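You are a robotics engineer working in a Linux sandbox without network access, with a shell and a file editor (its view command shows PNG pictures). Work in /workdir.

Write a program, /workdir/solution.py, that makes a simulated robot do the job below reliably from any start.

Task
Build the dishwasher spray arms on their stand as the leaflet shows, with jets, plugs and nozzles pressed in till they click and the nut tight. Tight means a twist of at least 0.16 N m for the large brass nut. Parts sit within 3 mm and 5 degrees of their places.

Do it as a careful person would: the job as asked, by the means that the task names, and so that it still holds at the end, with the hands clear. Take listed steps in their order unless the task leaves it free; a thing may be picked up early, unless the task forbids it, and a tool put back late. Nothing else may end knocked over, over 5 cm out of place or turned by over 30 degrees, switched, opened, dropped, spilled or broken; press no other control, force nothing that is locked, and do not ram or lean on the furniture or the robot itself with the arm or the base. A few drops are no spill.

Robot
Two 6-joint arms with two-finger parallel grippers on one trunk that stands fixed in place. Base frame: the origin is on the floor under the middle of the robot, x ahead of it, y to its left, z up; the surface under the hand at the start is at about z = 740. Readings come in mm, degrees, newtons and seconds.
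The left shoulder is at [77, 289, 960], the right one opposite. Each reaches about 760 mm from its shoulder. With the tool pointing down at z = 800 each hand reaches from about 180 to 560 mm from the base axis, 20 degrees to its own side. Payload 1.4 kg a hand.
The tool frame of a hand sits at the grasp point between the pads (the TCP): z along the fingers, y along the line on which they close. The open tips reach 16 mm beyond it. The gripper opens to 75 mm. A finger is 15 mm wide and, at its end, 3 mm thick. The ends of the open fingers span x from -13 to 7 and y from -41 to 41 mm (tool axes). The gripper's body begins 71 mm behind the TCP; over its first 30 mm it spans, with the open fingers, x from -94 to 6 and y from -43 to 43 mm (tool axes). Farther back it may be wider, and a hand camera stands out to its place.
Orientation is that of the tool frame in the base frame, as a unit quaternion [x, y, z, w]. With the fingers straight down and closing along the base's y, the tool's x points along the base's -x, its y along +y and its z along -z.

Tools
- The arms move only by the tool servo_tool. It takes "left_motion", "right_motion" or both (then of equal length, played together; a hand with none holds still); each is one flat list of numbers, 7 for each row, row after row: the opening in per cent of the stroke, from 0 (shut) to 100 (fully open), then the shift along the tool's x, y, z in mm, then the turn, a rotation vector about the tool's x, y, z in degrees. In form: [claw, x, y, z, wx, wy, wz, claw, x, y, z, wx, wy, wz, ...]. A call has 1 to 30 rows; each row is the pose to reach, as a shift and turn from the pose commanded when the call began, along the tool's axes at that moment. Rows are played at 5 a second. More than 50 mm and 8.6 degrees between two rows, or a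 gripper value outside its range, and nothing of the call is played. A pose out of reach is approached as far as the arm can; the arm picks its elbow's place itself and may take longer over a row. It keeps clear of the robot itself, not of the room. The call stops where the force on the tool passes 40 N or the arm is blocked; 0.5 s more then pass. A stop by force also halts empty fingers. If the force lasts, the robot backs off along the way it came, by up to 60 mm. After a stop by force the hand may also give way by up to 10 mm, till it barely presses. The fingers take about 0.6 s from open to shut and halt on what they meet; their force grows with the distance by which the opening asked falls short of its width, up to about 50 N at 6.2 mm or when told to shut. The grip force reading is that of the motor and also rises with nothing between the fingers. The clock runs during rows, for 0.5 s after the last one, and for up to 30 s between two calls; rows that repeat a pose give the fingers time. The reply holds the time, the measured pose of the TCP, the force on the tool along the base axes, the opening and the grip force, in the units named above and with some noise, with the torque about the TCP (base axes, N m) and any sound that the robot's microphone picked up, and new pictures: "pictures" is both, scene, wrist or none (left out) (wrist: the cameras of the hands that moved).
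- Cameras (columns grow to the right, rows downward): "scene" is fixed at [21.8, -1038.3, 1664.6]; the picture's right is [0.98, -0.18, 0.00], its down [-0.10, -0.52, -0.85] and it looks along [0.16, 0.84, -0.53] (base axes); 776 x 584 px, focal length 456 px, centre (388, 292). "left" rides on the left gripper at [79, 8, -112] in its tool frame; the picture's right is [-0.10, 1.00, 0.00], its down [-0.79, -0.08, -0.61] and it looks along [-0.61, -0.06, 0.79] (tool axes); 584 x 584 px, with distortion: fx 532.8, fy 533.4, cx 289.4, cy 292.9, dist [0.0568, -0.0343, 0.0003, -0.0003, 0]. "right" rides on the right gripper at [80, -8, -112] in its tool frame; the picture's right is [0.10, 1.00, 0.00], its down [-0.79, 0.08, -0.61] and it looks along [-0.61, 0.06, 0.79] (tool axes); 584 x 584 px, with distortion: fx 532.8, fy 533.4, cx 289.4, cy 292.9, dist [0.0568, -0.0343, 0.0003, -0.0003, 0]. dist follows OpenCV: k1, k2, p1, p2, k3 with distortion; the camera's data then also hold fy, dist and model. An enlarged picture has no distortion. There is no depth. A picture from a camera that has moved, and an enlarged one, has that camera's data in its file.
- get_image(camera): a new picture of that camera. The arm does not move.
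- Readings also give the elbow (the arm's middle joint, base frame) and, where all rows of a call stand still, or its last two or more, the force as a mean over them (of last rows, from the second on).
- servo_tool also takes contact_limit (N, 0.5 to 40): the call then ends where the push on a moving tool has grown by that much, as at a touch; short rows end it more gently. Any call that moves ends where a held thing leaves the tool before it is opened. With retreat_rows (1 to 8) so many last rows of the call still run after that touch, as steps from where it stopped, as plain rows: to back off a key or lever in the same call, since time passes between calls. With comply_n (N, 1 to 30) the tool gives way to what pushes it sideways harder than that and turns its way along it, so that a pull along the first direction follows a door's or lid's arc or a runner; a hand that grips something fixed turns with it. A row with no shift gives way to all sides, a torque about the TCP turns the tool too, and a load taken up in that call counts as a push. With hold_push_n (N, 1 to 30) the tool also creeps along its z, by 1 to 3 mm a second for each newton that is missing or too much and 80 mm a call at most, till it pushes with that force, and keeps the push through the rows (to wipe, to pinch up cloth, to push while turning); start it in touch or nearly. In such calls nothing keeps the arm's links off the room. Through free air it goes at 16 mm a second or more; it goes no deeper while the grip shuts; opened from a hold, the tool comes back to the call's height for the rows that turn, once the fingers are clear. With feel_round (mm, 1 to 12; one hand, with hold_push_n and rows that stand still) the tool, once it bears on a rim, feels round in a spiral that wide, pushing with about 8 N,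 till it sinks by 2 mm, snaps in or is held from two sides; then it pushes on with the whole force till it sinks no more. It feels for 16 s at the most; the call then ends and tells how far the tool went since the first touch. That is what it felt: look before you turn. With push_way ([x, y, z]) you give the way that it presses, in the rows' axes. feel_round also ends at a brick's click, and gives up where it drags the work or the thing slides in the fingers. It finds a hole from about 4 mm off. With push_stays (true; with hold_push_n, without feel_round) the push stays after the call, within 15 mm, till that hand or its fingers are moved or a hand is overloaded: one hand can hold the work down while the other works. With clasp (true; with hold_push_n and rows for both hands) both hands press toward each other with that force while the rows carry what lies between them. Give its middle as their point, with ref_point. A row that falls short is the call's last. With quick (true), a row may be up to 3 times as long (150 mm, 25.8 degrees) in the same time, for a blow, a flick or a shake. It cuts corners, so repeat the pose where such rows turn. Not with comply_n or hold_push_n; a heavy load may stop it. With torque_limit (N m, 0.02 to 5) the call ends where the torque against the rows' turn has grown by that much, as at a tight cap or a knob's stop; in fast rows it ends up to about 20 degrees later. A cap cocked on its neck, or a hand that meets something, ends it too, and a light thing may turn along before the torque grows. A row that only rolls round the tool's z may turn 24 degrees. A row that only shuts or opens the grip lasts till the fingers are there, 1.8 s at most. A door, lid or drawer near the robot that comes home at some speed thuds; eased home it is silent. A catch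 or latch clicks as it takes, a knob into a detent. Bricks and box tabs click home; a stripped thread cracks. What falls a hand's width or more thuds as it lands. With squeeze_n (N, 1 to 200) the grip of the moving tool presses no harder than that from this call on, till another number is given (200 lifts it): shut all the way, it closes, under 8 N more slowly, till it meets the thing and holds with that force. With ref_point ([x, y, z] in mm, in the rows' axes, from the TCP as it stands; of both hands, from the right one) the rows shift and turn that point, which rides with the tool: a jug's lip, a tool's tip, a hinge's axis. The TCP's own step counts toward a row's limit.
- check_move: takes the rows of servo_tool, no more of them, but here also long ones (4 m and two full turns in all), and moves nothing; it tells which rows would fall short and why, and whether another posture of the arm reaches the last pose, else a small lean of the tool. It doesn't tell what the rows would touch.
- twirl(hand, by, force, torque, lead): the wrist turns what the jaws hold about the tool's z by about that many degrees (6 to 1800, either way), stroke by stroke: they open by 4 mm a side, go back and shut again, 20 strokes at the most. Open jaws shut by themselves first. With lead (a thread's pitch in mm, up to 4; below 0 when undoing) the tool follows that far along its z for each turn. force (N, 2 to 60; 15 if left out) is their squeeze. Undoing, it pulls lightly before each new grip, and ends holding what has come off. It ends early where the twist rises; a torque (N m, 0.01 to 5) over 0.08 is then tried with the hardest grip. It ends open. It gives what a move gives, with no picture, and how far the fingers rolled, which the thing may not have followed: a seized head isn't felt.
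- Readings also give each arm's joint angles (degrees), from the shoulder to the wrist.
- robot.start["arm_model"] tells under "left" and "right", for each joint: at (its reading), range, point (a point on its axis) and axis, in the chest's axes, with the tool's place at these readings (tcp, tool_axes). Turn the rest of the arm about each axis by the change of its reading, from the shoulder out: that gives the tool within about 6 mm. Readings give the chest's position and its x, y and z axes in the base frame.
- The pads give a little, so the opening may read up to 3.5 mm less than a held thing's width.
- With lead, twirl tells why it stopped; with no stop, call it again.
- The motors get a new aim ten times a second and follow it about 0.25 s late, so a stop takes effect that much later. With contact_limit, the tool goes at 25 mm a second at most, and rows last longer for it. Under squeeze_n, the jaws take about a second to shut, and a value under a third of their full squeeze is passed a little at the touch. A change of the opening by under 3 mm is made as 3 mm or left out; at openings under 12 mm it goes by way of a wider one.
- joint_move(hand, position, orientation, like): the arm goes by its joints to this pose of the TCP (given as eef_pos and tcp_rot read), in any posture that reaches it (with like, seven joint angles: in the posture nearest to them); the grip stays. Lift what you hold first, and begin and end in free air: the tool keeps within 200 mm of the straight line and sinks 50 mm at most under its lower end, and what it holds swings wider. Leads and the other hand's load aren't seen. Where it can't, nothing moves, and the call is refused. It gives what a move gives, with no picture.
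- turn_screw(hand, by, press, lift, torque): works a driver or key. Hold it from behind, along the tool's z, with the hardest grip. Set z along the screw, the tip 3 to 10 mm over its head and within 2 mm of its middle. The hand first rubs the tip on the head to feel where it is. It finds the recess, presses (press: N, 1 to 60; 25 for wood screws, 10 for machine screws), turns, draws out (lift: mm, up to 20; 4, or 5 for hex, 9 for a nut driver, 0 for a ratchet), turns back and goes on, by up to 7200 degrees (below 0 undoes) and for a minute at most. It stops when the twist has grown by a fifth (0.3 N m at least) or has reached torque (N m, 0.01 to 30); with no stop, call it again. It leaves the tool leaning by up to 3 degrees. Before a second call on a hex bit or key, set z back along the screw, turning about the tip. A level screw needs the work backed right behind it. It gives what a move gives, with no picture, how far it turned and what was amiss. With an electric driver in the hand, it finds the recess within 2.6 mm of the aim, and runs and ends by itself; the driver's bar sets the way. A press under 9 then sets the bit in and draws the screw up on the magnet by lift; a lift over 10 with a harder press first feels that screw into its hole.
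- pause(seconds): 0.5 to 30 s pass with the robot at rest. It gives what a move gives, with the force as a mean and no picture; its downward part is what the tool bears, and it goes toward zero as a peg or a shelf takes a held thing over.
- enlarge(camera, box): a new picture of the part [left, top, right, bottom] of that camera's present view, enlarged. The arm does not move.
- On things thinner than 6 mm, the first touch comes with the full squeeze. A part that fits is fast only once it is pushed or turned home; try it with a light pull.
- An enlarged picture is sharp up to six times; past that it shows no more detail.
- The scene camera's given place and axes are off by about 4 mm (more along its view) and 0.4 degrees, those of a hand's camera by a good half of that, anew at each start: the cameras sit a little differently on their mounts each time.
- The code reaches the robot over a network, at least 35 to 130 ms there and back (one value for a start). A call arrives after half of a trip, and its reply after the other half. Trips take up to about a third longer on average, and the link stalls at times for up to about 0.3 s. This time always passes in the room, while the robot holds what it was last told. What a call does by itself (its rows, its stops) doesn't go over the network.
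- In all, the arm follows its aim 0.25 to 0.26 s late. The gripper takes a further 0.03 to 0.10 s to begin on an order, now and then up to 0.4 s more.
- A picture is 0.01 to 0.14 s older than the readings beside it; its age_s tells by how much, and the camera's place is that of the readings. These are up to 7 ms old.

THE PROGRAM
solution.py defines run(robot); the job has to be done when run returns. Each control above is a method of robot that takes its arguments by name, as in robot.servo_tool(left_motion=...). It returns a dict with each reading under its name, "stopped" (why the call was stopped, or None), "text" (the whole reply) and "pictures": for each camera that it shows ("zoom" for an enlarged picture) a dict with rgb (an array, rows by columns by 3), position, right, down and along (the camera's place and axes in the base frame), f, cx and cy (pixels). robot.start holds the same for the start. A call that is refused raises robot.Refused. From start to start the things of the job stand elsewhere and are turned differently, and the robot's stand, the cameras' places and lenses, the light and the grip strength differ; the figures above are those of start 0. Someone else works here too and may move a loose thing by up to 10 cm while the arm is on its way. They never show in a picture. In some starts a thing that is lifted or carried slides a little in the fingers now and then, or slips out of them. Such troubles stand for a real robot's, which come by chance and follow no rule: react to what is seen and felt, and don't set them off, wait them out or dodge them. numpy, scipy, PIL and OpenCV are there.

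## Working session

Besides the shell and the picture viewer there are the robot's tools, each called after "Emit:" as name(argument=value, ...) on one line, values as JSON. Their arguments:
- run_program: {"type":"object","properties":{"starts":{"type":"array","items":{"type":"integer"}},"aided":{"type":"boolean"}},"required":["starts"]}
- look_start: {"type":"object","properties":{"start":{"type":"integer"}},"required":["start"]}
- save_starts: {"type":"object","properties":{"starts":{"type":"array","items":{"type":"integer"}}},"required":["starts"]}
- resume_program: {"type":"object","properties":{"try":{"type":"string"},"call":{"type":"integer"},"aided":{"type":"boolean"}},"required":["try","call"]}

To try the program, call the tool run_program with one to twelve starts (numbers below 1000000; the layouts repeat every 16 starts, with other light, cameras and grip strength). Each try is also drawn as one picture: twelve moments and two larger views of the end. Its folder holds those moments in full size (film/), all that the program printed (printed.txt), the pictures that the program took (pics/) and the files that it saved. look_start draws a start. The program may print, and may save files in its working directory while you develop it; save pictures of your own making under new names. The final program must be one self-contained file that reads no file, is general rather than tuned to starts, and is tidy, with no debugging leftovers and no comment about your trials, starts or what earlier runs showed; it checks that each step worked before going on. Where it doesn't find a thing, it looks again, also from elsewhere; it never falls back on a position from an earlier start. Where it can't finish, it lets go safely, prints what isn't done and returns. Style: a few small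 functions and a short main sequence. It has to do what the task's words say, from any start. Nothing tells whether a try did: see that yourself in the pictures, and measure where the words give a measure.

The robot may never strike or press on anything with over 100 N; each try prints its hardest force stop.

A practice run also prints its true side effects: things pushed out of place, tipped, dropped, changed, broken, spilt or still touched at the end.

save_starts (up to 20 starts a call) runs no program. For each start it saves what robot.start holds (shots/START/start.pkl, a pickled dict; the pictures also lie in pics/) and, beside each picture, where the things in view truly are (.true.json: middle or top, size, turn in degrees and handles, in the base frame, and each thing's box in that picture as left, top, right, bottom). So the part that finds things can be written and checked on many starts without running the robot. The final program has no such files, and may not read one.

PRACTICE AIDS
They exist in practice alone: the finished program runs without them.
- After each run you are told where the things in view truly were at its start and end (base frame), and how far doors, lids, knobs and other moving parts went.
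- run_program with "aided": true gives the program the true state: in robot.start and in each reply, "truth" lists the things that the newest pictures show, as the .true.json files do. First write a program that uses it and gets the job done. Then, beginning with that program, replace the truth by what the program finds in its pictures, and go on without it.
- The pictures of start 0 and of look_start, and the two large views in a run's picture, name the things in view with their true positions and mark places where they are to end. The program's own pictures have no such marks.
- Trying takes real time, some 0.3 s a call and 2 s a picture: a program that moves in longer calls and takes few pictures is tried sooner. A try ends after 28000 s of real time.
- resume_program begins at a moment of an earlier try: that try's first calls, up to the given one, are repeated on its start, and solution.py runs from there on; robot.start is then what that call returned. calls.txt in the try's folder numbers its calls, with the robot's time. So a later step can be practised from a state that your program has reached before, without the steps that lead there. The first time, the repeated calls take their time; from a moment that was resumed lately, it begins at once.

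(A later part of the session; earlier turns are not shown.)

Emit:
run_program(starts=[40,41,42,43,44,45,46,47], aided=true)

```text
start 40: the program ran to its end; ended at 406 s after 270 calls; force stops 0; side effects: sa ring0 is still touched; picture: runs/036_start40/film.png
truly, at the start (base frame, mm): spray arm stand middle [657.0, 105.0, 812.0], turned 7.0 degrees; white bearing ring middle [414.0, -171.0, 745.0], turned 74.0 degrees; steel wash arm middle [486.0, 49.0, 765.0], turned -95.0 degrees; orange spacer middle [431.0, -284.0, 755.0], turned -159.0 degrees; green rinse arm middle [424.0, 55.0, 762.0], turned -95.0 degrees; white bearing ring middle [592.0, -305.0, 753.0], turned -103.0 degrees; blue wash jet middle [459.0, 375.0, 748.0], turned -121.0 degrees; blue wash jet middle [513.0, 411.0, 756.0], turned -21.0 degrees; blue wash jet middle [450.0, 310.0, 750.0], turned -162.0 degrees; blue wash jet middle [683.0, 379.0, 748.0], turned -7.0 degrees; blue wash jet middle [544.0, 296.0, 756.0], turned -91.0 degrees; red end plug middle [479.0, 261.0, 758.0], turned -36.0 degrees; red end plug middle [577.0, 257.0, 758.0], turned 90.0 degrees; yellow rinse nozzle middle [527.0, -371.0, 747.0], turned -146.0 degrees; yellow rinse nozzle middle [481.0, -367.0, 747.0], turned -136.0 degrees; yellow rinse nozzle middle [437.0, -233.0, 747.0], turned -43.0 degrees
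truly, at the end (base frame, mm): spray arm stand middle [657.0, 105.0, 812.0], turned 7.0 degrees; white bearing ring middle [653.0, 105.0, 892.0], turned 110.0 degrees; steel wash arm middle [486.0, 49.0, 765.0], turned -95.0 degrees; green rinse arm middle [424.0, 55.0, 762.0], turned -95.0 degrees; white bearing ring middle [592.0, -305.0, 753.0], turned -103.0 degrees; red end plug middle [479.0, 261.0, 758.0], turned -36.0 degrees; red end plug middle [577.0, 257.0, 758.0], turned 90.0 degrees; yellow rinse nozzle middle [527.0, -371.0, 747.0], turned -146.0 degrees; yellow rinse nozzle middle [620.0, -204.0, 755.0], turned -117.0 degrees; large brass nut middle [511.0, -265.0, 755.0], turned -169.0 degrees; spray arm leaflet middle [856.0, 132.0, 873.0], turned -90.0 degrees; arm rest board middle [456.0, 52.0, 747.0], turned -95.0 degrees; wash jet board middle [569.0, 330.0, 750.0], turned -89.0 degrees; rinse nozzle board middle [593.0, -235.0, 750.0], turned -95.0 degrees; highball glass middle [1079.0, 53.0, 912.0], turned 0.0 degrees; wine red napkin middle [843.0, -256.0, 757.0], its own corners [[800.0, -150.0, 741.0], [933.0, -203.0, 749.0], [885.0, -370.0, 741.0], [731.0, -315.0, 741.0]], 38% lying open
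Trouble: the white ring does not go on the spindle.
Trouble: the white ring does not go on the spindle.
Trouble: the white ring does not go on the spindle.
Trouble: the white ring does not go on the spindle.
Trouble: the white ring does not go on the spindle.

start 41: the program ran to its end; ended at 365 s after 208 calls; force stops 0; side effects: none; picture: runs/036_start41/film.png
truly, at the start (base frame, mm): spray arm stand middle [527.0, -66.0, 812.0], turned -86.0 degrees; white bearing ring middle [428.0, -466.0, 749.0], turned -16.0 degrees; steel wash arm middle [386.0, -63.0, 765.0], turned -85.0 degrees; orange spacer middle [502.0, -481.0, 755.0], turned -64.0 degrees; green rinse arm middle [313.0, -26.0, 762.0], turned -87.0 degrees; white bearing ring middle [324.0, -316.0, 745.0], turned -153.0 degrees; blue wash jet middle [440.0, 284.0, 756.0], turned -114.0 degrees; blue wash jet middle [527.0, 213.0, 756.0], turned -31.0 degrees; blue wash jet middle [511.0, 161.0, 756.0], turned -9.0 degrees; blue wash jet middle [480.0, 326.0, 756.0], turned -86.0 degrees; blue wash jet middle [481.0, 142.0, 756.0], turned -1.0 degrees; blue wash jet middle [399.0, 339.0, 748.0], turned 121.0 degrees; red end plug middle [571.0, 303.0, 758.0], turned -11.0 degrees; red end plug middle [385.0, 206.0, 750.0], turned -144.0 degrees; yellow rinse nozzle middle [433.0, -339.0, 755.0], turned -14.0 degrees; yellow rinse nozzle middle [500.0, -437.0, 755.0], turned 112.0 degrees
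truly, at the end (base frame, mm): spray arm stand middle [497.0, -81.0, 812.0], turned -83.0 degrees; steel wash arm middle [497.0, -81.0, 801.0], turned 156.0 degrees; orange spacer middle [502.0, -481.0, 755.0], turned -64.0 degrees; green rinse arm middle [313.0, -26.0, 762.0], turned -87.0 degrees; white bearing ring middle [324.0, -316.0, 745.0], turned -153.0 degrees; blue wash jet middle [441.0, 284.0, 756.0], turned -114.0 degrees; blue wash jet middle [527.0, 213.0, 756.0], turned -31.0 degrees; blue wash jet middle [511.0, 161.0, 756.0], turned -9.0 degrees; blue wash jet middle [401.0, -38.0, 809.0], turned 38.0 degrees; blue wash jet middle [430.0, -51.0, 809.0], turned 83.0 degrees; red end plug middle [571.0, 303.0, 758.0], turned -11.0 degrees; red end plug middle [385.0, 206.0, 750.0], turned -144.0 degrees; yellow rinse nozzle middle [433.0, -339.0, 755.0], turned -14.0 degrees; yellow rinse nozzle middle [500.0, -437.0, 755.0], turned 112.0 degrees; yellow rinse nozzle middle [467.0, -394.0, 755.0], turned 126.0 degrees; yellow rinse nozzle middle [485.0, -269.0, 755.0], turned 56.0 degrees
Trouble: the steel wash arm was not seen on the stand.

start 42: the program ran to its end; ended at 259 s after 141 calls; force stops 0; side effects: sa wash is still touched; sa wash does not stay where it was left; picture: runs/036_start42/film.png
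truly, at the start (base frame, mm): spray arm stand middle [531.0, 53.0, 812.0], turned -77.0 degrees; white bearing ring middle [517.0, -326.0, 745.0], turned 110.0 degrees; steel wash arm middle [386.0, 82.0, 765.0], turned -84.0 degrees; orange spacer middle [327.0, -223.0, 755.0], turned -102.0 degrees; green rinse arm middle [324.0, 75.0, 762.0], turned -84.0 degrees; white bearing ring middle [357.0, -323.0, 745.0], turned -37.0 degrees; blue wash jet middle [492.0, 372.0, 756.0], turned 152.0 degrees; blue wash jet middle [549.0, 412.0, 756.0], turned -84.0 degrees; blue wash jet middle [476.0, 329.0, 756.0], turned -149.0 degrees; red end plug middle [427.0, 378.0, 758.0], turned 85.0 degrees; red end plug middle [392.0, 299.0, 758.0], turned -133.0 degrees; yellow rinse nozzle middle [403.0, -136.0, 755.0], turned -69.0 degrees; yellow rinse nozzle middle [383.0, -196.0, 755.0], turned -89.0 degrees; yellow rinse nozzle middle [581.0, -290.0, 747.0], turned 56.0 degrees; arm rest board middle [356.0, 79.0, 747.0], turned -84.0 degrees; rinse nozzle board middle [470.0, -200.0, 750.0], turned -90.0 degrees
truly, at the end (base frame, mm): spray arm stand middle [531.0, 53.0, 812.0], turned -77.0 degrees; white bearing ring middle [531.0, 53.0, 785.0], turned 96.0 degrees; steel wash arm middle [504.0, 37.0, 891.0], turned -40.0 degrees; orange spacer middle [327.0, -223.0, 755.0], turned -102.0 degrees; green rinse arm middle [324.0, 75.0, 762.0], turned -84.0 degrees; blue wash jet middle [476.0, 329.0, 756.0], turned -149.0 degrees; red end plug middle [427.0, 378.0, 758.0], turned 85.0 degrees; red end plug middle [392.0, 299.0, 758.0], turned -133.0 degrees; yellow rinse nozzle middle [581.0, -290.0, 747.0], turned 56.0 degrees; large brass nut middle [623.0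, -123.0, 747.0], turned 54.0 degrees; arm rest board middle [356.0, 79.0, 747.0], turned -84.0 degrees; rinse nozzle board middle [470.0, -200.0, 750.0], turned -90.0 degrees; spray arm leaflet middle [757.0, 175.0, 873.0], turned -91.0 degrees; wash jet board middle [457.0, 370.0, 750.0], turned -96.0 degrees; wine red napkin middle [743.0, -206.0, 757.0], its own corners [[700.0, -100.0, 741.0], [833.0, -153.0, 749.0], [785.0, -320.0, 741.0], [631.0, -265.0, 741.0]], 38% lying open; red lidded sample pot middle [345.0, -115.0, 539.0], turned -90.0 degrees
truly, parts that move: brown carton back bottom flap turns from 90 (shut) to 0 (open) degrees: 0 at the start, 0 to 0 on the way, 0 at the end
Trouble: the left arm was stopped in row 6 (left hand): the held thing left the tool; the commanded pose is now the measured one.
Trouble: the spindle is not where it was.
Trouble: the left arm cannot reach that far.
Trouble: the left arm cannot reach that far.
Trouble: the left arm cannot reach that far.

start 43: the program ran to its end; ended at 243 s after 133 calls; force stops 0; side effects: none; picture: runs/036_start43/film.png
truly, at the start (base frame, mm): spray arm stand middle [474.0, -70.0, 812.0], turned -97.0 degrees; white bearing ring middle [268.0, -350.0, 745.0], turned -128.0 degrees; steel wash arm middle [338.0, -60.0, 765.0], turned -90.0 degrees; orange spacer middle [431.0, -347.0, 763.0], turned -111.0 degrees; green rinse arm middle [254.0, -31.0, 759.0], turned -95.0 degrees; white bearing ring middle [269.0, -458.0, 745.0], turned -169.0 degrees; blue wash jet middle [504.0, 195.0, 756.0], turned -158.0 degrees; blue wash jet middle [439.0, 283.0, 756.0], turned -160.0 degrees; red end plug middle [500.0, 306.0, 758.0], turned 96.0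 degrees; red end plug middle [555.0, 161.0, 750.0], turned -133.0 degrees; yellow rinse nozzle middle [511.0, -408.0, 755.0], turned 41.0 degrees; yellow rinse nozzle middle [429.0, -499.0, 747.0], turned 34.0 degrees; yellow rinse nozzle middle [467.0, -470.0, 747.0], turned 28.0 degrees; yellow rinse nozzle middle [428.0, -479.0, 747.0], turned 93.0 degrees; large brass nut middle [514.0, -306.0, 755.0], turned 60.0 degrees; arm rest board middle [308.0, -60.0, 747.0], turned -90.0 degrees
truly, at the end (base frame, mm): spray arm stand middle [474.0, -70.0, 812.0], turned -97.0 degrees; white bearing ring middle [268.0, -350.0, 745.0], turned -128.0 degrees; steel wash arm middle [338.0, -60.0, 765.0], turned -90.0 degrees; orange spacer middle [431.0, -347.0, 763.0], turned -111.0 degrees; green rinse arm middle [254.0, -31.0, 759.0], turned -95.0 degrees; white bearing ring middle [474.0, -70.0, 785.0], turned -134.0 degrees; blue wash jet middle [440.0, 370.0, 748.0], turned -79.0 degrees; blue wash jet middle [504.0, 243.0, 756.0], turned -158.0 degrees; blue wash jet middle [504.0, 195.0, 756.0], turned -158.0 degrees; blue wash jet middle [333.0, 319.0, 756.0], turned -76.0 degrees; blue wash jet middle [439.0, 283.0, 756.0], turned -160.0 degrees; blue wash jet middle [259.0, 265.0, 748.0], turned 41.0 degrees; red end plug middle [500.0, 306.0, 758.0], turned 96.0 degrees; red end plug middle [555.0, 161.0, 750.0], turned -133.0 degrees; yellow rinse nozzle middle [511.0, -408.0, 755.0], turned 41.0 degrees; yellow rinse nozzle middle [429.0, -499.0, 747.0], turned 34.0 degrees
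truly, parts that move: brown carton back bottom flap turns from 90 (shut) to 0 (open) degrees: 0 at the start, 0 to 0 on the way, 0 at the end
Trouble: the steel wash arm is not where it was.
Trouble: the steel wash arm is not where it was.
Trouble: the steel wash arm is not where it was.
Trouble: the steel wash arm is not where it was.
Trouble: the steel wash arm is not where it was.

start 44: the program ran to its end; ended at 320 s after 154 calls; force stops 0; side effects: sa wash is still touched; picture: runs/036_start44/film.png
truly, at the start (base frame, mm): spray arm stand middle [528.0, -74.0, 812.0], turned -21.0 degrees; white bearing ring middle [496.0, -222.0, 753.0], turned -156.0 degrees; steel wash arm middle [391.0, -29.0, 765.0], turned -90.0 degrees; orange spacer middle [595.0, -244.0, 753.0], turned -85.0 degrees; green rinse arm middle [328.0, -29.0, 762.0], turned -90.0 degrees; white bearing ring middle [321.0, -337.0, 745.0], turned -147.0 degrees; blue wash jet middle [408.0, 408.0, 748.0], turned -87.0 degrees; blue wash jet middle [329.0, 255.0, 748.0], turned -28.0 degrees; blue wash jet middle [590.0, 228.0, 748.0], turned -72.0 degrees; blue wash jet middle [452.0, 280.0, 756.0], turned -79.0 degrees; blue wash jet middle [407.0, 197.0, 756.0], turned 33.0 degrees; blue wash jet middle [466.0, 351.0, 756.0], turned -51.0 degrees; red end plug middle [564.0, 416.0, 750.0], turned 84.0 degrees; red end plug middle [480.0, 194.0, 758.0], turned 19.0 degrees; yellow rinse nozzle middle [344.0, -288.0, 747.0], turned -80.0 degrees; yellow rinse nozzle middle [459.0, -424.0, 747.0], turned -84.0 degrees
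truly, at the end (base frame, mm): spray arm stand middle [528.0, -74.0, 812.0], turned -21.0 degrees; white bearing ring middle [496.0, -222.0, 753.0], turned -156.0 degrees; steel wash arm middle [476.0, -253.0, 861.0], turned -100.0 degrees; orange spacer middle [595.0, -244.0, 753.0], turned -85.0 degrees; green rinse arm middle [328.0, -29.0, 762.0], turned -90.0 degrees; white bearing ring middle [528.0, -74.0, 785.0], turned -131.0 degrees; blue wash jet middle [408.0, 408.0, 748.0], turned -87.0 degrees; blue wash jet middle [329.0, 255.0, 748.0], turned -28.0 degrees; blue wash jet middle [590.0, 228.0, 748.0], turned -72.0 degrees; blue wash jet middle [452.0, 280.0, 756.0], turned -79.0 degrees; blue wash jet middle [407.0, 197.0, 756.0], turned 33.0 degrees; blue wash jet middle [466.0, 351.0, 756.0], turned -51.0 degrees; red end plug middle [564.0, 416.0, 750.0], turned 84.0 degrees; red end plug middle [480.0, 194.0, 758.0], turned 19.0 degrees; yellow rinse nozzle middle [344.0, -288.0, 747.0], turned -80.0 degrees; yellow rinse nozzle middle [459.0, -424.0, 747.0], turned -84.0 degrees
Trouble: the spindle is not where it was.
Trouble: the stand was not found.
Trouble: the stand was not found.
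Trouble: the stand was not found.
Trouble: the stand was not found.

start 45: the program ran to its end; ended at 377 s after 185 calls; force stops 0; side effects: sa wash is still touched; picture: runs/036_start45/film.png
truly, at the start (base frame, mm): spray arm stand middle [515.0, 49.0, 812.0], turned -97.0 degrees; white bearing ring middle [527.0, -425.0, 745.0], turned 48.0 degrees; steel wash arm middle [388.0, -10.0, 765.0], turned -90.0 degrees; orange spacer middle [310.0, -418.0, 755.0], turned 74.0 degrees; green rinse arm middle [325.0, -10.0, 762.0], turned -90.0 degrees; white bearing ring middle [438.0, -295.0, 753.0], turned 36.0 degrees; blue wash jet middle [431.0, 338.0, 756.0], turned 141.0 degrees; blue wash jet middle [545.0, 399.0, 748.0], turned 86.0 degrees; blue wash jet middle [361.0, 310.0, 748.0], turned 69.0 degrees; blue wash jet middle [450.0, 192.0, 756.0], turned -85.0 degrees; blue wash jet middle [389.0, 358.0, 756.0], turned -43.0 degrees; blue wash jet middle [584.0, 216.0, 750.0], turned -9.0 degrees; red end plug middle [499.0, 360.0, 758.0], turned -1.0 degrees; red end plug middle [334.0, 193.0, 750.0], turned 12.0 degrees; yellow rinse nozzle middle [335.0, -356.0, 747.0], turned -63.0 degrees; yellow rinse nozzle middle [309.0, -239.0, 747.0], turned 33.0 degrees
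truly, at the end (base frame, mm): spray arm stand middle [515.0, 49.0, 812.0], turned -97.0 degrees; white bearing ring middle [527.0, -425.0, 745.0], turned 48.0 degrees; steel wash arm middle [463.0, 226.0, 865.0], turned -73.0 degrees; orange spacer middle [310.0, -418.0, 755.0], turned 74.0 degrees; green rinse arm middle [325.0, -10.0, 762.0], turned -90.0 degrees; white bearing ring middle [515.0, 49.0, 785.0], turned 34.0 degrees; blue wash jet middle [431.0, 338.0, 756.0], turned 141.0 degrees; blue wash jet middle [545.0, 399.0, 748.0], turned 86.0 degrees; blue wash jet middle [361.0, 310.0, 748.0], turned 69.0 degrees; blue wash jet middle [450.0, 192.0, 756.0], turned -85.0 degrees; blue wash jet middle [389.0, 358.0, 756.0], turned -43.0 degrees; red end plug middle [334.0, 193.0, 750.0], turned 12.0 degrees; yellow rinse nozzle middle [335.0, -356.0, 747.0], turned -63.0 degrees; yellow rinse nozzle middle [509.0, -210.0, 755.0], turned -169.0 degrees; yellow rinse nozzle middle [309.0, -239.0, 747.0], turned 33.0 degrees; yellow rinse nozzle middle [369.0, -435.0, 747.0], turned -46.0 degrees
Trouble: the steel wash arm is not where it was.
Trouble: the steel wash arm does not go on the spindle.
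Trouble: the stand was not found.
Trouble: the stand was not found.
Trouble: the stand was not found.

start 46: the program ran to its end; ended at 272 s after 157 calls; force stops 0; side effects: sa wash is still touched; picture: runs/036_start46/film.png
truly, at the start (base frame, mm): spray arm stand middle [486.0, 95.0, 812.0], turned 163.0 degrees; white bearing ring middle [277.0, -364.0, 745.0], turned -8.0 degrees; steel wash arm middle [348.0, 44.0, 765.0], turned -88.0 degrees; orange spacer middle [261.0, -174.0, 755.0], turned -138.0 degrees; green rinse arm middle [285.0, 42.0, 762.0], turned -88.0 degrees; white bearing ring middle [409.0, -160.0, 753.0], turned -45.0 degrees; blue wash jet middle [284.0, 316.0, 748.0], turned 150.0 degrees; blue wash jet middle [370.0, 324.0, 756.0], turned -57.0 degrees; blue wash jet middle [426.0, 337.0, 756.0], turned -22.0 degrees; blue wash jet middle [337.0, 390.0, 756.0], turned -51.0 degrees; blue wash jet middle [334.0, 245.0, 756.0], turned 79.0 degrees; red end plug middle [537.0, 358.0, 750.0], turned -124.0 degrees; yellow rinse nozzle middle [297.0, -304.0, 747.0], turned -26.0 degrees; yellow rinse nozzle middle [377.0, -216.0, 755.0], turned 30.0 degrees; yellow rinse nozzle middle [426.0, -318.0, 755.0], turned 36.0 degrees; arm rest board middle [318.0, 43.0, 747.0], turned -88.0 degrees
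truly, at the end (base frame, mm): spray arm stand middle [486.0, 95.0, 812.0], turned 163.0 degrees; white bearing ring middle [485.0, 95.0, 785.0], turned 120.0 degrees; steel wash arm middle [448.0, 100.0, 913.0], turned -52.0 degrees; orange spacer middle [261.0, -174.0, 755.0], turned -138.0 degrees; green rinse arm middle [285.0, 42.0, 762.0], turned -88.0 degrees; white bearing ring middle [441.0, -212.0, 753.0], turned -47.0 degrees; blue wash jet middle [284.0, 316.0, 748.0], turned 150.0 degrees; blue wash jet middle [481.0, 435.0, 756.0], turned -82.0 degrees; blue wash jet middle [370.0, 324.0, 756.0], turned -57.0 degrees; blue wash jet middle [426.0, 337.0, 756.0], turned -22.0 degrees; blue wash jet middle [337.0, 390.0, 756.0], turned -51.0 degrees; blue wash jet middle [334.0, 245.0, 756.0], turned 79.0 degrees; red end plug middle [537.0, 358.0, 750.0], turned -124.0 degrees; red end plug middle [409.0, 411.0, 758.0], turned 99.0 degrees; yellow rinse nozzle middle [297.0, -304.0, 747.0], turned -26.0 degrees; yellow rinse nozzle middle [528.0, -340.0, 747.0], turned -98.0 degrees
truly, parts that move: brown carton left bottom flap turns from 90 (shut) to 0 (open) degrees: 0 at the start, 0 to 0 on the way, 0 at the end
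Trouble: the white ring is not where it was.
Trouble: the steel wash arm does not go on the spindle.
Trouble: the left arm cannot reach that far.
Trouble: the left arm cannot reach that far.
Trouble: the left arm cannot reach that far.
Trouble: the left arm cannot reach that far.

start 47: the program ran to its end; ended at 353 s after 182 calls; force stops 0; side effects: sa wash is still touched; picture: runs/036_start47/film.png
truly, at the start (base frame, mm): spray arm stand middle [518.0, -52.0, 812.0], turned -98.0 degrees; white bearing ring middle [333.0, -333.0, 745.0], turned 179.0 degrees; steel wash arm middle [388.0, 2.0, 765.0], turned -88.0 degrees; orange spacer middle [427.0, -430.0, 755.0], turned 133.0 degrees; green rinse arm middle [325.0, -1.0, 762.0], turned -88.0 degrees; white bearing ring middle [534.0, -448.0, 745.0], turned -89.0 degrees; blue wash jet middle [398.0, 222.0, 756.0], turned 62.0 degrees; blue wash jet middle [486.0, 352.0, 756.0], turned 74.0 degrees; blue wash jet middle [348.0, 227.0, 750.0], turned 148.0 degrees; blue wash jet middle [490.0, 212.0, 756.0], turned 123.0 degrees; red end plug middle [447.0, 377.0, 758.0], turned -86.0 degrees; yellow rinse nozzle middle [571.0, -305.0, 755.0], turned 163.0 degrees; yellow rinse nozzle middle [427.0, -262.0, 755.0], turned 138.0 degrees; yellow rinse nozzle middle [490.0, -366.0, 755.0], turned 146.0 degrees; yellow rinse nozzle middle [373.0, -426.0, 747.0], turned 114.0 degrees; large brass nut middle [307.0, -207.0, 747.0], turned 89.0 degrees
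truly, at the end (base frame, mm): spray arm stand middle [518.0, -52.0, 812.0], turned -98.0 degrees; white bearing ring middle [333.0, -333.0, 745.0], turned 179.0 degrees; steel wash arm middle [465.0, -231.0, 858.0], turned -117.0 degrees; orange spacer middle [427.0, -430.0, 755.0], turned 133.0 degrees; green rinse arm middle [325.0, -1.0, 762.0], turned -88.0 degrees; white bearing ring middle [518.0, -52.0, 785.0], turned 10.0 degrees; blue wash jet middle [398.0, 222.0, 756.0], turned 62.0 degrees; blue wash jet middle [486.0, 352.0, 756.0], turned 74.0 degrees; blue wash jet middle [348.0, 227.0, 750.0], turned 148.0 degrees; blue wash jet middle [396.0, 351.0, 756.0], turned -2.0 degrees; blue wash jet middle [490.0, 212.0, 756.0], turned 123.0 degrees; blue wash jet middle [576.0, 395.0, 748.0], turned -92.0 degrees; red end plug middle [528.0, 382.0, 758.0], turned -116.0 degrees; red end plug middle [447.0, 377.0, 758.0], turned -86.0 degrees; yellow rinse nozzle middle [571.0, -305.0, 755.0], turned 163.0 degrees; yellow rinse nozzle middle [427.0, -262.0, 755.0], turned 138.0 degrees
Trouble: the steel wash arm does not go on the spindle.
Trouble: the stand was not found.
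Trouble: the stand was not found.
Trouble: the stand was not found.
Trouble: the stand was not found.
```

```bash
cd /workdir; for s in 41 42; do echo == $s; sed -n '/===== 2/,$p' runs/036_start$s/notes.txt | cut -c1-190; done
```

```text
== 41
[74 301s] ===== 2 the lower ring cpu 57
[74 301s] direct white ring [ 427.82 -469.91  748.86] 0.92 right
[77 315s] refit white ring [ 428.41 -472.46  747.05] [ 0.6  -2.56 -1.81] [ 1.29  0.35 -1.29] 0.85
[81 320s] gripped right 0.94 34.2 [-0.66 -0.28  0.65]
[83 324s] load white ring [ 1.94  0.05 11.41] [-0.68  0.05 -0.46] [-1.62  0.14  1.35] 0.84 1 34.2
[83 324s] setting right 0.25 45.15
[85 333s] load white ring [ 1.61  0.11 11.93] [-0.33  0.06  0.53] [ 0.02 -0.09 -0.1 ] 0.83 1 34.2
[85 333s] spindle [524.31 -69.61 741.02] [-3.26 -1.26  0.74] 0.55
[89 342s] load white ring [ 1.72  0.08 11.74] [ 0.12 -0.04 -0.2 ] [0.15 0.04 0.01] 0.78 1 34.2
[89 342s] entered 0 [3.77 1.12 7.76] [0.2, -0.4, 5.2]
[96 354s] load white ring [ 1.7   0.09 11.8 ] [-0.02  0.01  0.06] [ 0.1  -0.01 -0.02] 0.79 1 34.2
[96 354s] entered 3 [4.1  0.18 1.41] [0.5, 0.9, 2.5]
[97 360s] down [ 0.22 -1.5  50.4 ] [-0.3, 0.6, 2.7]
[100 365s] seated [-0.52 -1.12 -2.51] [-0.01 -0.01  1.  ] 0.5
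[100 365s] TRUTH armstand [527, -66, 812] y-86 t0; bearring [528, -67, 785] y80 t0; bearring [324, -316, 745] y-153 t0;
[100 365s] CHECKPOINT 03 call 100
[100 365s] ===== 3 the wash arm cpu 59
[100 365s] direct steel wash arm [384.62 -64.79 767.91] 0.07 right
[102 371s] refit steel wash arm [385.1  -63.74 763.82] [ 0.49  1.06 -4.09] [0.04 2.01 0.51] 0.67
[109 379s] gripped right 1.32 39.7 [0.47 0.62 1.08]
[111 383s] load steel wash arm [ 2.88 -0.04  6.9 ] [ 0.35 -0.04 -1.72] [ 1.66  0.11 -0.76] 0.71 1 39.7
[111 383s] setting right 0.09 35.04
[113 389s] load steel wash arm [ 2.95 -0.04  6.89] [ 0.07  0.01 -0.01] [ 0.27  0.01 -0.25] 0.62 1 39.7
[113 389s] spindle [527.44 -68.98 740.14] [-0.14 -0.63 -0.14] 0.74
[120 404s] load steel wash arm [2.55 0.06 7.3 ] [-0.4   0.1   0.42] [ 0.2  -5.5   0.78] 0.71 1 39.7
[120 404s] entered 0 [-25.75   0.    11.56] [-6.0, -2.4, 11.7]
[128 419s] load steel wash arm [2.52 0.03 7.29] [-0.03 -0.03 -0.01] [ 0.27 -0.81 -0.01] 0.72 1 39.7
[128 419s] entered 3 [-26.08  -0.37  12.06] [-3.3, 0.2, 13.5]
[136 435s] load steel wash arm [2.45 0.01 7.2 ] [-0.08 -0.02 -0.09] [-0.   -0.93  0.14] 0.72 1 39.7
[136 435s] entered -3 [-0.51 -5.62 25.79] [0.7, -2.1, 13.5]
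[144 448s] load steel wash arm [2.43 0.03 7.24] [-0.02  0.02  0.03] [-0.13 -0.05  0.07] 0.7 1 39.7
[144 448s] entered 6 [0.45 0.82 0.87] [6.6, 2.2, -0.6]
[145 452s] down [ 0.14 -0.17 66.12] [1.0, -0.1, 5.2]
[148 457s] seated [ 0.17  1.04 -3.75] [ 0.02 -0.02  1.  ] 0.51
[148 457s] TRUTH armstand [527, -66, 812] y-86 t0; washarm [527, -66, 801] y-132 t0; rinsarm [313, -26, 762] y-87 t0;
[148 457s] CHECKPOINT 04 call 148
[148 457s] ===== 4 jet 1 cpu 62
[148 458s] holes [1.82 7.   1.81 7.   1.8  7.  ] -60 [0.67 7.   0.47 7.   0.29 7.  ]
[148 458s] swing 48.27 -11.73
[152 473s] angle steel wash arm 23.54 [ 0.05 -0.25 -0.03] 0.16
[152 473s] TROUBLE the steel wash arm was not seen on the stand
[154 476s] find stand 0.35
[154 476s] angle steel wash arm 50.65 [-0.96 -0.49 -2.11] 0.82
[154 477s] holes [1.83 1.94 1.78 7.   1.76 7.  ] -75 [0.46 2.73 0.3  7.   0.29 7.  ]
[154 477s] swing 50.65 -24.35
[158 489s] angle steel wash arm -23.43 [-0.72 -0.11 -2.33] 0.78
[158 490s] swing -23.43 -24.35
[158 490s] holes [0.42 7.   0.31 7.   0.3  7.  ]
[158 490s] direct blue jet [476.14 326.9  756.36] 0.52 left
[161 496s] refit blue jet [475.   324.59 757.81] [-1.14 -2.31  1.45] [0.31 0.06 0.56] 0.78
[165 500s] gripped left 0.89 14.4 [-0.9   0.21  0.37]
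[167 503s] load blue jet [ 0.26 -0.28 16.55] [ 1.99 -0.28  0.34] [0.5  0.44 0.59] 0.72 1 14.4
[167 503s] setting left 0.33 -45.88
[169 508s] load blue jet [ 0.26 -0.29 16.59] [-0.01 -0.01  0.04] [-0.04  0.6   0.12] 0.84 1 14.4
[169 509s] measure [-2.31  3.11 10.6 ] [0.63 0.3 ] [-1.84 -2.26  1.47] [ 0.06  0.1  57.3 ] 0.78
[169 509s] landing 6.5 10.6
[171 512s] load blue jet [ 0.24 -0.27 16.58] [-0.01  0.02 -0.01] [-0.22 -0.16 -0.16] 0.81 1 14.4
[171 512s] measure [ 0.54 -1.02  3.8 ] [-4.21 -0.38] [-1.92 -1.8   1.25] [ 0.15  0.14 57.3 ] 0.79
[171 512s] landing 1.06 3.81
[174 516s] load blue jet [ 0.3  -0.23 16.45] [ 0.05  0.04 -0.13] [-0.15 -0.07 -0.15] 0.83 1 14.4
[174 516s] measure [0.06 0.03 1.27] [-4.18 -1.09] [-2.17 -2.32  2.07] [ 0.23  0.17 57.3 ] 0.81
[174 516s] landing 0.05 1.27
[176 520s] push 7 [-2.2  -1.25 -9.48] [2.6, -0.1, 7.9] 14.4
[177 522s] push 13 [ -3.09  -0.08 -14.68] [-0.4, 0.6, 14.8] 14.4
[178 524s] TEXT heard: snap
[178 524s] push 17 [ -2.8   1.1 -19.7] [0.6, 0.0, 17.7] 14.4
[181 529s] CHECKPOINT 05 call 181
[181 529s] ===== 5 jet 2 cpu 68
[181 529s] holes [0.44 3.02 0.31 7.   7.  ]
[181 530s] direct blue jet [480.28 146.49 756.28] 0.78 left
[184 536s] refit blue jet [480.74 143.78 758.82] [ 0.46 -2.71  2.53] [ 0.28 -0.01  0.01] 0.65
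[188 540s] gripped left 0.87 14.1 [-0.08  0.41  0.74]
[190 542s] load blue jet [ 0.13 -0.29 17.4 ] [ 1.09 -0.29  1.27] [ 0.79 -0.35  0.89] 0.75 1 14.1
[190 543s] setting left 0.28 -45.95
[193 551s] load blue jet [ 0.06 -0.28 17.56] [-0.07  0.01  0.16] [-0.02  0.57  0.03] 0.84 1 14.1
[193 551s] measure [-0.9   2.82 10.9 ] [0.21 0.2 ] [-1.53 -2.87  1.05] [ 0.1   0.09 57.3 ] 0.91
[193 552s] landing 4.99 10.9
[196 557s] load blue jet [ 0.06 -0.25 17.53] [-0.01  0.03 -0.04] [-0.18 -0.14 -0.14] 0.83 1 14.1
[196 557s] measure [ 1.87 -0.6   3.32] [-2.64 -0.25] [-2.01 -2.6   1.39] [ 0.24  0.06 57.3 ] 0.92
[196 557s] landing 1.25 3.31
[201 564s] load blue jet [ 0.09 -0.23 17.47] [ 0.04  0.02 -0.05] [-0.17 -0.01 -0.14] 0.83 1 14.1
[201 564s] measure [0.74 0.03 2.33] [-2.59 -0.68] [-1.98 -3.2   1.96] [ 0.3   0.08 57.29] 0.92
[201 564s] landing 0.31 2.33
[203 570s] push 7 [-2.83 -1.88 -7.42] [1.3, 0.0, 7.3] 14.1
[204 572s] push 13 [ -3.32  -1.15 -12.71] [-0.3, 1.4, 13.1] 14.1
[205 574s] TEXT heard: snap
[205 574s] push 17 [ -2.97  -0.01 -17.94] [-0.1, -0.9, 18.4] 14.1
[208 580s] CHECKPOINT 06 call 208
[208 580s] DONE
== 42
[75 310s] ===== 2 the lower ring cpu 61
[75 310s] direct white ring [ 517.88 -324.24  745.22] 1.7 right
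[78 324s] refit white ring [ 518.51 -324.44  743.41] [ 0.64 -0.2  -1.82] [ 0.65  0.62 -1.31] 0.85
[86 333s] gripped right 0.66 34.3 [-0.38  0.43  0.48]
[88 336s] load white ring [ 3.44  0.41 12.93] [-0.13  0.41  0.15] [-0.37 -0.25  0.06] 0.83 1 34.3
[88 336s] setting right 0.13 45.02
[90 345s] load white ring [ 3.26  0.45 13.27] [-0.18  0.04  0.34] [-0.29  0.02  0.03] 0.86 1 34.3
[90 345s] spindle [528.73  51.76 739.03] [-4.17 -1.76 -1.07] 0.54
[94 355s] load white ring [ 3.34  0.44 13.17] [ 0.08 -0.01 -0.1 ] [ 0.01  0.05 -0.07] 0.7 1 34.3
[94 355s] entered 0 [ 4.42  4.27 11.07] [0.7, -0.1, 4.7]
[98 363s] load white ring [ 3.34  0.42 13.16] [ 0.   -0.02 -0.  ] [-0.1  -0.01 -0.12] 0.71 1 34.3
[98 363s] entered 3 [4.3  3.58 6.28] [0.9, 0.4, 2.3]
[105 376s] load white ring [ 3.31  0.43 13.22] [-0.03  0.01  0.05] [-0.14 -0.   -0.1 ] 0.72 1 34.3
[105 376s] entered -3 [ 4.52  3.06 10.52] [0.0, 0.4, 3.9]
[109 384s] load white ring [ 3.44  0.37 13.  ] [ 0.13 -0.06 -0.21] [-0.05 -0.01 -0.09] 0.72 1 34.3
[109 384s] entered 6 [4.57 3.1  3.36] [0.3, -0.4, 2.3]
[110 389s] down [-0.53  0.7  51.71] [-0.2, -0.2, 2.2]
[113 394s] seated [-0.72  0.63  0.44] [ 0.   -0.01  1.  ] 0.49
[113 394s] TRUTH armstand [531, 53, 812] y-77 t0; bearring [531, 53, 785] y96 t0; bearring [357, -323, 745] y-37 t0;
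[113 394s] CHECKPOINT 03 call 113
[113 394s] ===== 3 the wash arm cpu 64
[113 394s] direct steel wash arm [387.05  82.33 765.39] 0.06 left
[116 404s] refit steel wash arm [387.12  80.49 766.31] [ 0.07 -1.84  0.92] [-0.02  1.03  0.14] 0.69
[123 411s] gripped left 0.59 39.4 [-0.22  0.46 -0.35]
[124 413s] STOP stopped in row 6 (left hand): the held thing left the tool; the commanded pose is now the measured one
[124 413s] TEXT stopped in row 6 (left hand): the held thing left the tool; the commanded pose is now the measured one
[124 413s] TROUBLE the left arm was stopped in row 6 (left hand): the held thing left the tool; the commanded pose is now the measured one
[126 418s] find stand 0.59
[129 424s] identify white ring [406.09 -55.38 752.14] [ 0.02 -0.26  0.96] 0.14
[129 424s] locate steel wash arm [382.13  85.27 765.63] 0.79
[129 425s] direct steel wash arm [382.13  85.27 765.63] 0.06 left
[131 430s] refit steel wash arm [380.42  83.72 766.21] [-1.71 -1.55  0.58] [-0.19  1.13 -0.09] 0.73
[137 436s] gripped left 0.82 39.4 [-1.34  0.25 -0.48]
[139 439s] load steel wash arm [ 1.66 -0.36  7.01] [ 0.8  -0.36 -0.85] [0.11 0.13 0.01] 0.67 1 39.4
[139 440s] setting left 0.05 35.26
[141 444s] load steel wash arm [ 1.78 -0.35  6.73] [ 0.12  0.01 -0.28] [-0.22  0.01  0.14] 0.71 1 39.4
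[141 444s] spindle [534.85  53.08 740.1 ] [0. 0. 0.] 0.0
[141 444s] TROUBLE the spindle is not where it was
[141 444s] TROUBLE the left arm cannot reach that far
[141 444s] TROUBLE the left arm cannot reach that far
[141 444s] TROUBLE the left arm cannot reach that far
[141 444s] FAILED Traceback (most recent call last):
  File "solution.py", line 1952, in run
    persist(bench, *step)
    ~~~~~~~^^^^^^^^^^^^^^
  File "solution.py", line 1843, in persist
    recover(bench)
    ~~~~~~~^^^^^^^
  File "solution.py", line 1835, in recover
    find_stand(bench)
    ~~~~~~~~~~^^^^^^^
  File "solution.py", line 1489, in find_stand
    view = bench.sight(bench.stand.place + UP * 50, 340, aside)
  File "solution.py", line 1055, in sight
    self.travel(hand, next((q for _, q in sorted(ways, key=cheapest) if room.clearance(q) > 15), None))
    ~~~~~~~~~~~^^^^^^^^^^^^^^^^^^^^^^^^^^^^^^^^^^^^^^^^^^^^^^^^^^^^^^^^^^^^^^^^^^^^^^^^^^^^^^^^^^^^^^^^
  File "solution.py", line 1041, in travel
    raise Trouble(f"the {hand.name} arm cannot reach that far")
<run_path>.Trouble: the left arm cannot reach that far
```

```bash
cd /workdir; for s in 40 43 44 45 46 47; do echo == $s; sed -n '/===== 2/,/FAILED/p' runs/036_start$s/notes.txt | grep -v ' load \|TRUTH\|CHECKP\|TEXT' | cut -c1-130 | sed 's/ [0-9]*s\]/]/; s/steel wash //; s/white //' | head -34; done
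```

```text
== 40
[78] ===== 2 the lower ring cpu 61
[78] direct ring [ 415.41 -170.26  745.56] 1.74 left
[80] refit ring [ 413.78 -170.97  745.43] [-1.63 -0.71 -0.12] [0.83 0.98 0.12] 0.63
[87] gripped left 0.8 34.7 [-0.13  0.8  -0.26]
[89] setting left 0.2 46.92
[91] spindle [652.76 106.7  738.58] [-3.85  1.66 -1.44] 0.63
[97] entered 0 [ 4.93 -2.71  7.76] [0.1, 0.3, 4.0]
[103] entered 3 [ 5.99 -2.48  6.52] [0.6, 0.3, 3.2]
[110] entered -3 [ 4.17 -1.16  8.48] [0.4, 0.2, 3.4]
[116] entered 6 [ 6.1  -1.98  5.77] [0.5, 0.1, 2.8]
[123] entered -6 [ 3.99 -0.93  9.1 ] [1.5, 0.0, 3.3]
[124] TROUBLE the ring does not go on the spindle
[127] find stand 0.46
[127] setting left 0.2 46.67
[129] spindle [652.48 106.51 738.75] [-4.02  1.17 -1.26] 0.65
[135] entered 0 [ 4.82 -1.91  8.06] [1.0, -0.4, 2.4]
[142] entered 3 [ 5.54 -1.8   6.88] [0.4, -0.2, 2.8]
[150] entered -3 [ 4.17 -1.3   8.54] [0.1, -0.2, 2.9]
[154] entered 6 [ 6.5  -2.79  6.95] [0.1, -0.4, 3.7]
[161] entered -6 [ 3.77 -1.43  9.  ] [1.7, -0.4, 3.1]
[162] TROUBLE the ring does not go on the spindle
[165] find stand 0.48
[165] setting left 0.19 46.73
[167] spindle [652.59 106.63 738.64] [-3.45  1.14 -1.37] 0.65
[172] entered 0 [ 5.37 -0.86  7.37] [-1.1, -1.1, 3.4]
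[180] entered 3 [ 5.87 -1.52  7.49] [1.3, 0.3, 3.3]
[187] entered -3 [ 4.71 -1.26  8.77] [0.7, -0.3, 2.7]
[191] entered 6 [ 6.93 -2.35  7.25] [0.2, 0.8, 3.7]
[198] entered -6 [ 3.83 -1.27  8.89] [1.1, 0.4, 3.9]
[199] TROUBLE the ring does not go on the spindle
[202] find stand 0.46
[202] setting left 0.19 46.69
[204] spindle [652.02 106.67 738.91] [-3.83  1.44 -1.11] 0.61
[211] entered 0 [ 5.23 -3.09  7.91] [1.5, -0.1, 2.8]
== 43
[78] ===== 2 the lower ring cpu 58
[78] direct ring [ 270.3  -461.5   745.27] 1.69 right
[81] refit ring [ 271.24 -459.64  747.37] [0.95 1.87 2.1 ] [ 0.25 -0.91  0.84] 0.61
[90] gripped right 1.69 33.6 [0.87 0.82 1.56]
[92] setting right 0.11 46.89
[94] spindle [477.33 -69.73 740.08] [1.03 0.63 0.11] 0.4
[99] entered 0 [-0.41  1.24  1.28] [1.2, 0.0, 3.9]
[100] down [-0.15  1.57 46.66] [0.9, -0.9, 3.7]
[103] seated [-1.1   2.4  -1.23] [0.02 0.   1.  ] 0.64
[103] ===== 3 the wash arm cpu 60
[103] direct arm [340.41 -62.18 761.41] 0.05 right
[105] refit arm [336.86 -62.82 764.12] [-3.56 -0.64  2.7 ] [ 1.82 -0.88  0.29] 0.34
[105] TROUBLE the arm is not where it was
[107] find stand 0.53
[110] identify ring [349.69  83.78 750.4 ] [-0.01  0.03  1.  ] 0.12
[110] locate arm [340.61 -60.88 762.32] 0.72
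[110] direct arm [340.61 -60.88 762.32] 0.04 right
[112] refit arm [336.75 -62.53 763.91] [-3.86 -1.65  1.59] [ 1.86 -0.95  0.28] 0.33
[112] TROUBLE the arm is not where it was
[114] find stand 0.54
[116] locate arm [340.46 -61.18 762.34] 0.74
[116] direct arm [340.46 -61.18 762.34] 0.04 right
[118] refit arm [336.7  -63.45 764.38] [-3.76 -2.26  2.04] [ 1.72 -0.78  0.27] 0.35
[118] TROUBLE the arm is not where it was
[120] find stand 0.53
[123] identify ring [350.9   84.71 748.51] [-0.02 -0.01  1.  ] 0.11
[123] locate arm [340.45 -61.03 762.44] 0.73
[123] direct arm [340.45 -61.03 762.44] 0.04 right
[125] refit arm [336.54 -63.12 764.3 ] [-3.9  -2.09  1.86] [ 1.77 -0.35  0.25] 0.34
[125] TROUBLE the arm is not where it was
[127] find stand 0.54
[130] identify ring [350.31  84.19 749.45] [-0.02  0.01  1.  ] 0.12
[131] identify ring [293.28  42.05 752.35] [-0.07 -0.25  0.97] 0.11
[131] locate arm [340.68 -61.03 762.32] 0.73
== 44
[75] ===== 2 the lower ring cpu 55
[75] direct ring [ 321.45 -335.69  745.77] 1.56 right
[78] refit ring [ 320.97 -334.62  746.65] [-0.48  1.07  0.88] [ 2.46  0.17 -0.16] 0.76
[83] gripped right 0.89 32.2 [-0.7   0.21  0.88]
[85] setting right 0.22 39.96
[87] spindle [525.73 -77.22 738.95] [-2.78 -5.97 -1.1 ] 0.45
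[91] entered 0 [4.05 3.57 9.2 ] [0.1, 0.8, 5.5]
[95] entered 3 [3.91 4.85 8.6 ] [-0.3, 0.8, 4.5]
[100] entered -3 [ 4.37  1.99 10.44] [0.6, -0.2, 4.9]
[105] entered 6 [3.21 5.7  3.92] [0.8, 0.9, 2.3]
[106] down [ 0.35 -0.43 51.18] [1.4, 0.7, 3.0]
[109] seated [ 0.27 -0.04 -0.13] [0.01 0.   1.  ] 0.58
[109] ===== 3 the wash arm cpu 58
[109] direct arm [391.79 -27.49 764.79] 0.05 right
[111] refit arm [389.77 -25.85 764.33] [-2.03  1.64 -0.45] [ 0.23  2.14 -0.11] 0.71
[118] gripped right 0.86 39.5 [-0.07 -0.04  0.81]
[120] setting right 0.03 34.5
[122] spindle [528.51 -71.25 740.05] [0. 0. 0.] 0.0
[122] TROUBLE the spindle is not where it was
[124] find stand 0.17
[126] find stand 0.1
[128] find stand 0.17
[130] find stand 0.11
[130] TROUBLE the stand was not found
[132] find stand 0.12
[134] find stand 0.1
[136] find stand 0.12
[138] find stand 0.1
[138] TROUBLE the stand was not found
[140] find stand 0.16
[142] find stand 0.14
[144] find stand 0.11
[146] find stand 0.13
[146] TROUBLE the stand was not found
== 45
[74] ===== 2 the lower ring cpu 62
[74] direct ring [ 440.45 -293.36  753.14] 1.69 right
[77] refit ring [ 438.54 -293.52  752.7 ] [-1.91 -0.16 -0.44] [ 0.45  0.55 -1.53] 0.86
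[82] gripped right 0.98 34.5 [0.19 0.19 0.88]
[84] setting right 0.15 39.77
[86] spindle [514.31  49.5  740.33] [-2.67  0.39 -0.02] 0.57
[90] entered 0 [2.53 1.69 8.04] [0.4, 1.4, 3.3]
[96] entered 3 [3.12 2.07 1.94] [0.7, 1.1, 2.8]
[97] down [-0.1   1.44 49.57] [0.4, 1.1, 2.4]
[100] seated [-0.91  1.81 -1.86] [0.02 0.   1.  ] 0.64
[100] ===== 3 the wash arm cpu 64
[100] direct arm [389.35  -7.85 766.26] 0.05 left
[103] refit arm [386.99  -6.46 769.38] [-2.36  1.39  3.12] [-0.84  1.89 -0.07] 0.34
[103] TROUBLE the arm is not where it was
[105] find stand 0.58
[108] locate arm [389.89  -7.   765.05] 0.78
[108] direct arm [389.89  -7.   765.05] 0.07 left
[111] refit arm [386.65  -7.93 768.27] [-3.23 -0.93  3.22] [-1.08  2.28  0.15] 0.43
[116] gripped left 0.93 39.6 [-0.99 -0.83  0.82]
[118] setting left 0.02 35.62
[120] spindle [516.89  48.93 739.93] [-1.6   0.32 -0.41] 0.64
[127] entered 0 [-16.32  -9.09  23.72] [-6.9, 1.3, 16.3]
[135] entered 3 [-18.97  -8.07  21.82] [-7.8, 1.1, 15.6]
[143] entered -3 [-20.84  -5.23  14.3 ] [-6.7, 0.1, 13.9]
[151] entered 6 [-20.43  -5.    14.44] [-6.2, 0.1, 14.8]
[159] entered -6 [-20.8   -4.57  14.22] [-8.3, 0.1, 11.9]
[160] TROUBLE the arm does not go on the spindle
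[163] find stand 0.13
[165] find stand 0.09
[167] find stand 0.14
[169] find stand 0.08
[169] TROUBLE the stand was not found
[171] find stand 0.14
[173] find stand 0.07
== 46
[75] ===== 2 the lower ring cpu 56
[75] direct ring [ 408.97 -159.68  753.33] 1.45 left
[77] refit ring [ 409.08 -159.48  754.39] [0.11 0.2  1.06] [ -9.13 -10.83  -0.18] 0.08
[77] TROUBLE the ring is not where it was
[79] find stand 0.63
[79] direct ring [ 279.23 -364.82  745.62] 1.78 right
[82] refit ring [ 279.52 -366.69  745.94] [ 0.29 -1.88  0.33] [ 1.01 -0.45 -1.71] 0.62
[90] gripped right 0.95 34.2 [-1.16 -0.27  0.76]
[92] setting right 0.21 41.66
[94] spindle [484.54  93.13 740.28] [-3.2  -1.39  0.07] 0.57
[97] entered 0 [2.6  2.85 3.69] [0.3, 0.9, 2.6]
[98] down [-1.39  0.74 49.31] [1.5, 1.1, 2.2]
[101] seated [-2.87 -0.2  -1.44] [ 0.02 -0.    1.  ] 0.66
[101] ===== 3 the wash arm cpu 60
[101] direct arm [348.86  43.4  766.73] 0.05 left
[104] refit arm [348.09  45.94 769.92] [-0.76  2.53  3.2 ] [-1.15  0.76 -0.55] 0.41
[112] gripped left 1.0 39.6 [-0.92  0.85 -0.15]
[114] setting left 0.01 35.84
[116] spindle [483.64  98.61 740.07] [-4.1   4.1  -0.14] 0.61
[123] entered 0 [-18.27  -9.09  14.53] [-8.0, 0.8, 11.9]
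[131] entered 3 [-17.42  -9.    14.35] [-5.8, 1.1, 12.6]
[139] entered -3 [-18.55  -7.24  14.54] [-7.7, 0.7, 11.7]
[147] entered 6 [-17.55  -9.25  14.54] [-6.7, 0.2, 13.8]
[155] entered -6 [-20.57  -4.64  14.53] [-8.4, 1.1, 10.5]
[156] TROUBLE the arm does not go on the spindle
[157] TROUBLE the left arm cannot reach that far
[157] TROUBLE the left arm cannot reach that far
[157] TROUBLE the left arm cannot reach that far
[157] TROUBLE the left arm cannot reach that far
[157] FAILED Traceback (most recent call last):
== 47
[75] ===== 2 the lower ring cpu 57
[75] direct ring [ 531.22 -448.45  745.17] 1.61 right
[78] refit ring [ 531.2  -449.29  746.01] [-0.02 -0.85  0.84] [-0.83  1.66 -0.72] 0.59
[83] gripped right 0.78 33.4 [-0.63 -1.04  0.46]
[85] setting right 0.14 41.42
[87] spindle [517.23 -52.05 742.18] [-1.97 -0.46  2.11] 0.56
[92] entered 0 [2.48 1.74 4.04] [1.3, 0.4, 1.9]
[93] down [-2.26 -0.35 48.65] [-1.3, 1.2, 2.4]
[96] seated [-0.61 -0.04  1.3 ] [0.02 0.01 1.  ] 0.65
[96] ===== 3 the wash arm cpu 59
[96] direct arm [387.99   2.34 766.87] 0.05 right
[98] refit arm [387.75   4.62 768.04] [-0.24  2.28  1.16] [ 0.09  2.21 -0.05] 0.72
[105] gripped right 0.56 39.5 [-0.91 -0.02 -0.25]
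[107] setting right 0.04 35.28
[109] spindle [522.54 -50.2  740.24] [3.34 1.39 0.17] 0.56
[116] entered 0 [-17.56  10.64  26.17] [-7.0, 0.2, 18.7]
[124] entered 3 [-25.08   6.27  20.75] [-9.8, 0.6, 18.5]
[132] entered -3 [-25.22   6.05  20.61] [-8.3, -1.0, 16.8]
[140] entered 6 [-25.38   6.08  14.21] [-9.0, -0.7, 15.5]
[148] entered -6 [-23.04   6.86  22.31] [-8.7, 0.4, 15.8]
[149] TROUBLE the arm does not go on the spindle
[152] find stand 0.17
[154] find stand 0.12
[156] find stand 0.13
[158] find stand 0.11
[158] TROUBLE the stand was not found
[160] find stand 0.16
[162] find stand 0.11
[164] find stand 0.17
[166] find stand 0.12
[166] TROUBLE the stand was not found
[168] find stand 0.16
[170] find stand 0.13
[172] find stand 0.16
```

```bash
cd /workdir; cat sh.py; ls runs/036_start46/views/*.jpg | tail -16; python sh.py 036_start46 4 400 $(ls runs/036_start46/views/*.jpg | tail -12 | sed 's/.*\/0*//; s/.jpg//')
```

```text
import sys,glob,cv2,numpy as np
d=sorted(glob.glob('/workdir/runs/%s*'%sys.argv[1]))[0]; fs=sorted(glob.glob(d+'/views/*.jpg'))
sel=[]
for a in sys.argv[4:]:
    lo,_,hi=a.partition('-'); sel+=list(range(int(lo),int(hi or lo)+1))
if sel: fs=[f for f in fs if int(f[-7:-4]) in sel]
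c,s=int(sys.argv[2]),int(sys.argv[3]); ims=[cv2.resize(cv2.imread(f),(s,s),interpolation=cv2.INTER_AREA) for f in fs]
while len(ims)%c: ims.append(ims[0]*0)
cv2.imwrite('/workdir/v/m.png',np.vstack([np.hstack(ims[i:i+c]) for i in range(0,len(ims),c)]))
runs/036_start46/views/028.jpg
runs/036_start46/views/030.jpg
runs/036_start46/views/032.jpg
runs/036_start46/views/033.jpg
runs/036_start46/views/034.jpg
runs/036_start46/views/035.jpg
runs/036_start46/views/036.jpg
runs/036_start46/views/037.jpg
runs/036_start46/views/038.jpg
runs/036_start46/views/039.jpg
runs/036_start46/views/040.jpg
runs/036_start46/views/041.jpg
runs/036_start46/views/042.jpg
runs/036_start46/views/043.jpg
runs/036_start46/views/044.jpg
runs/036_start46/views/045.jpg
```

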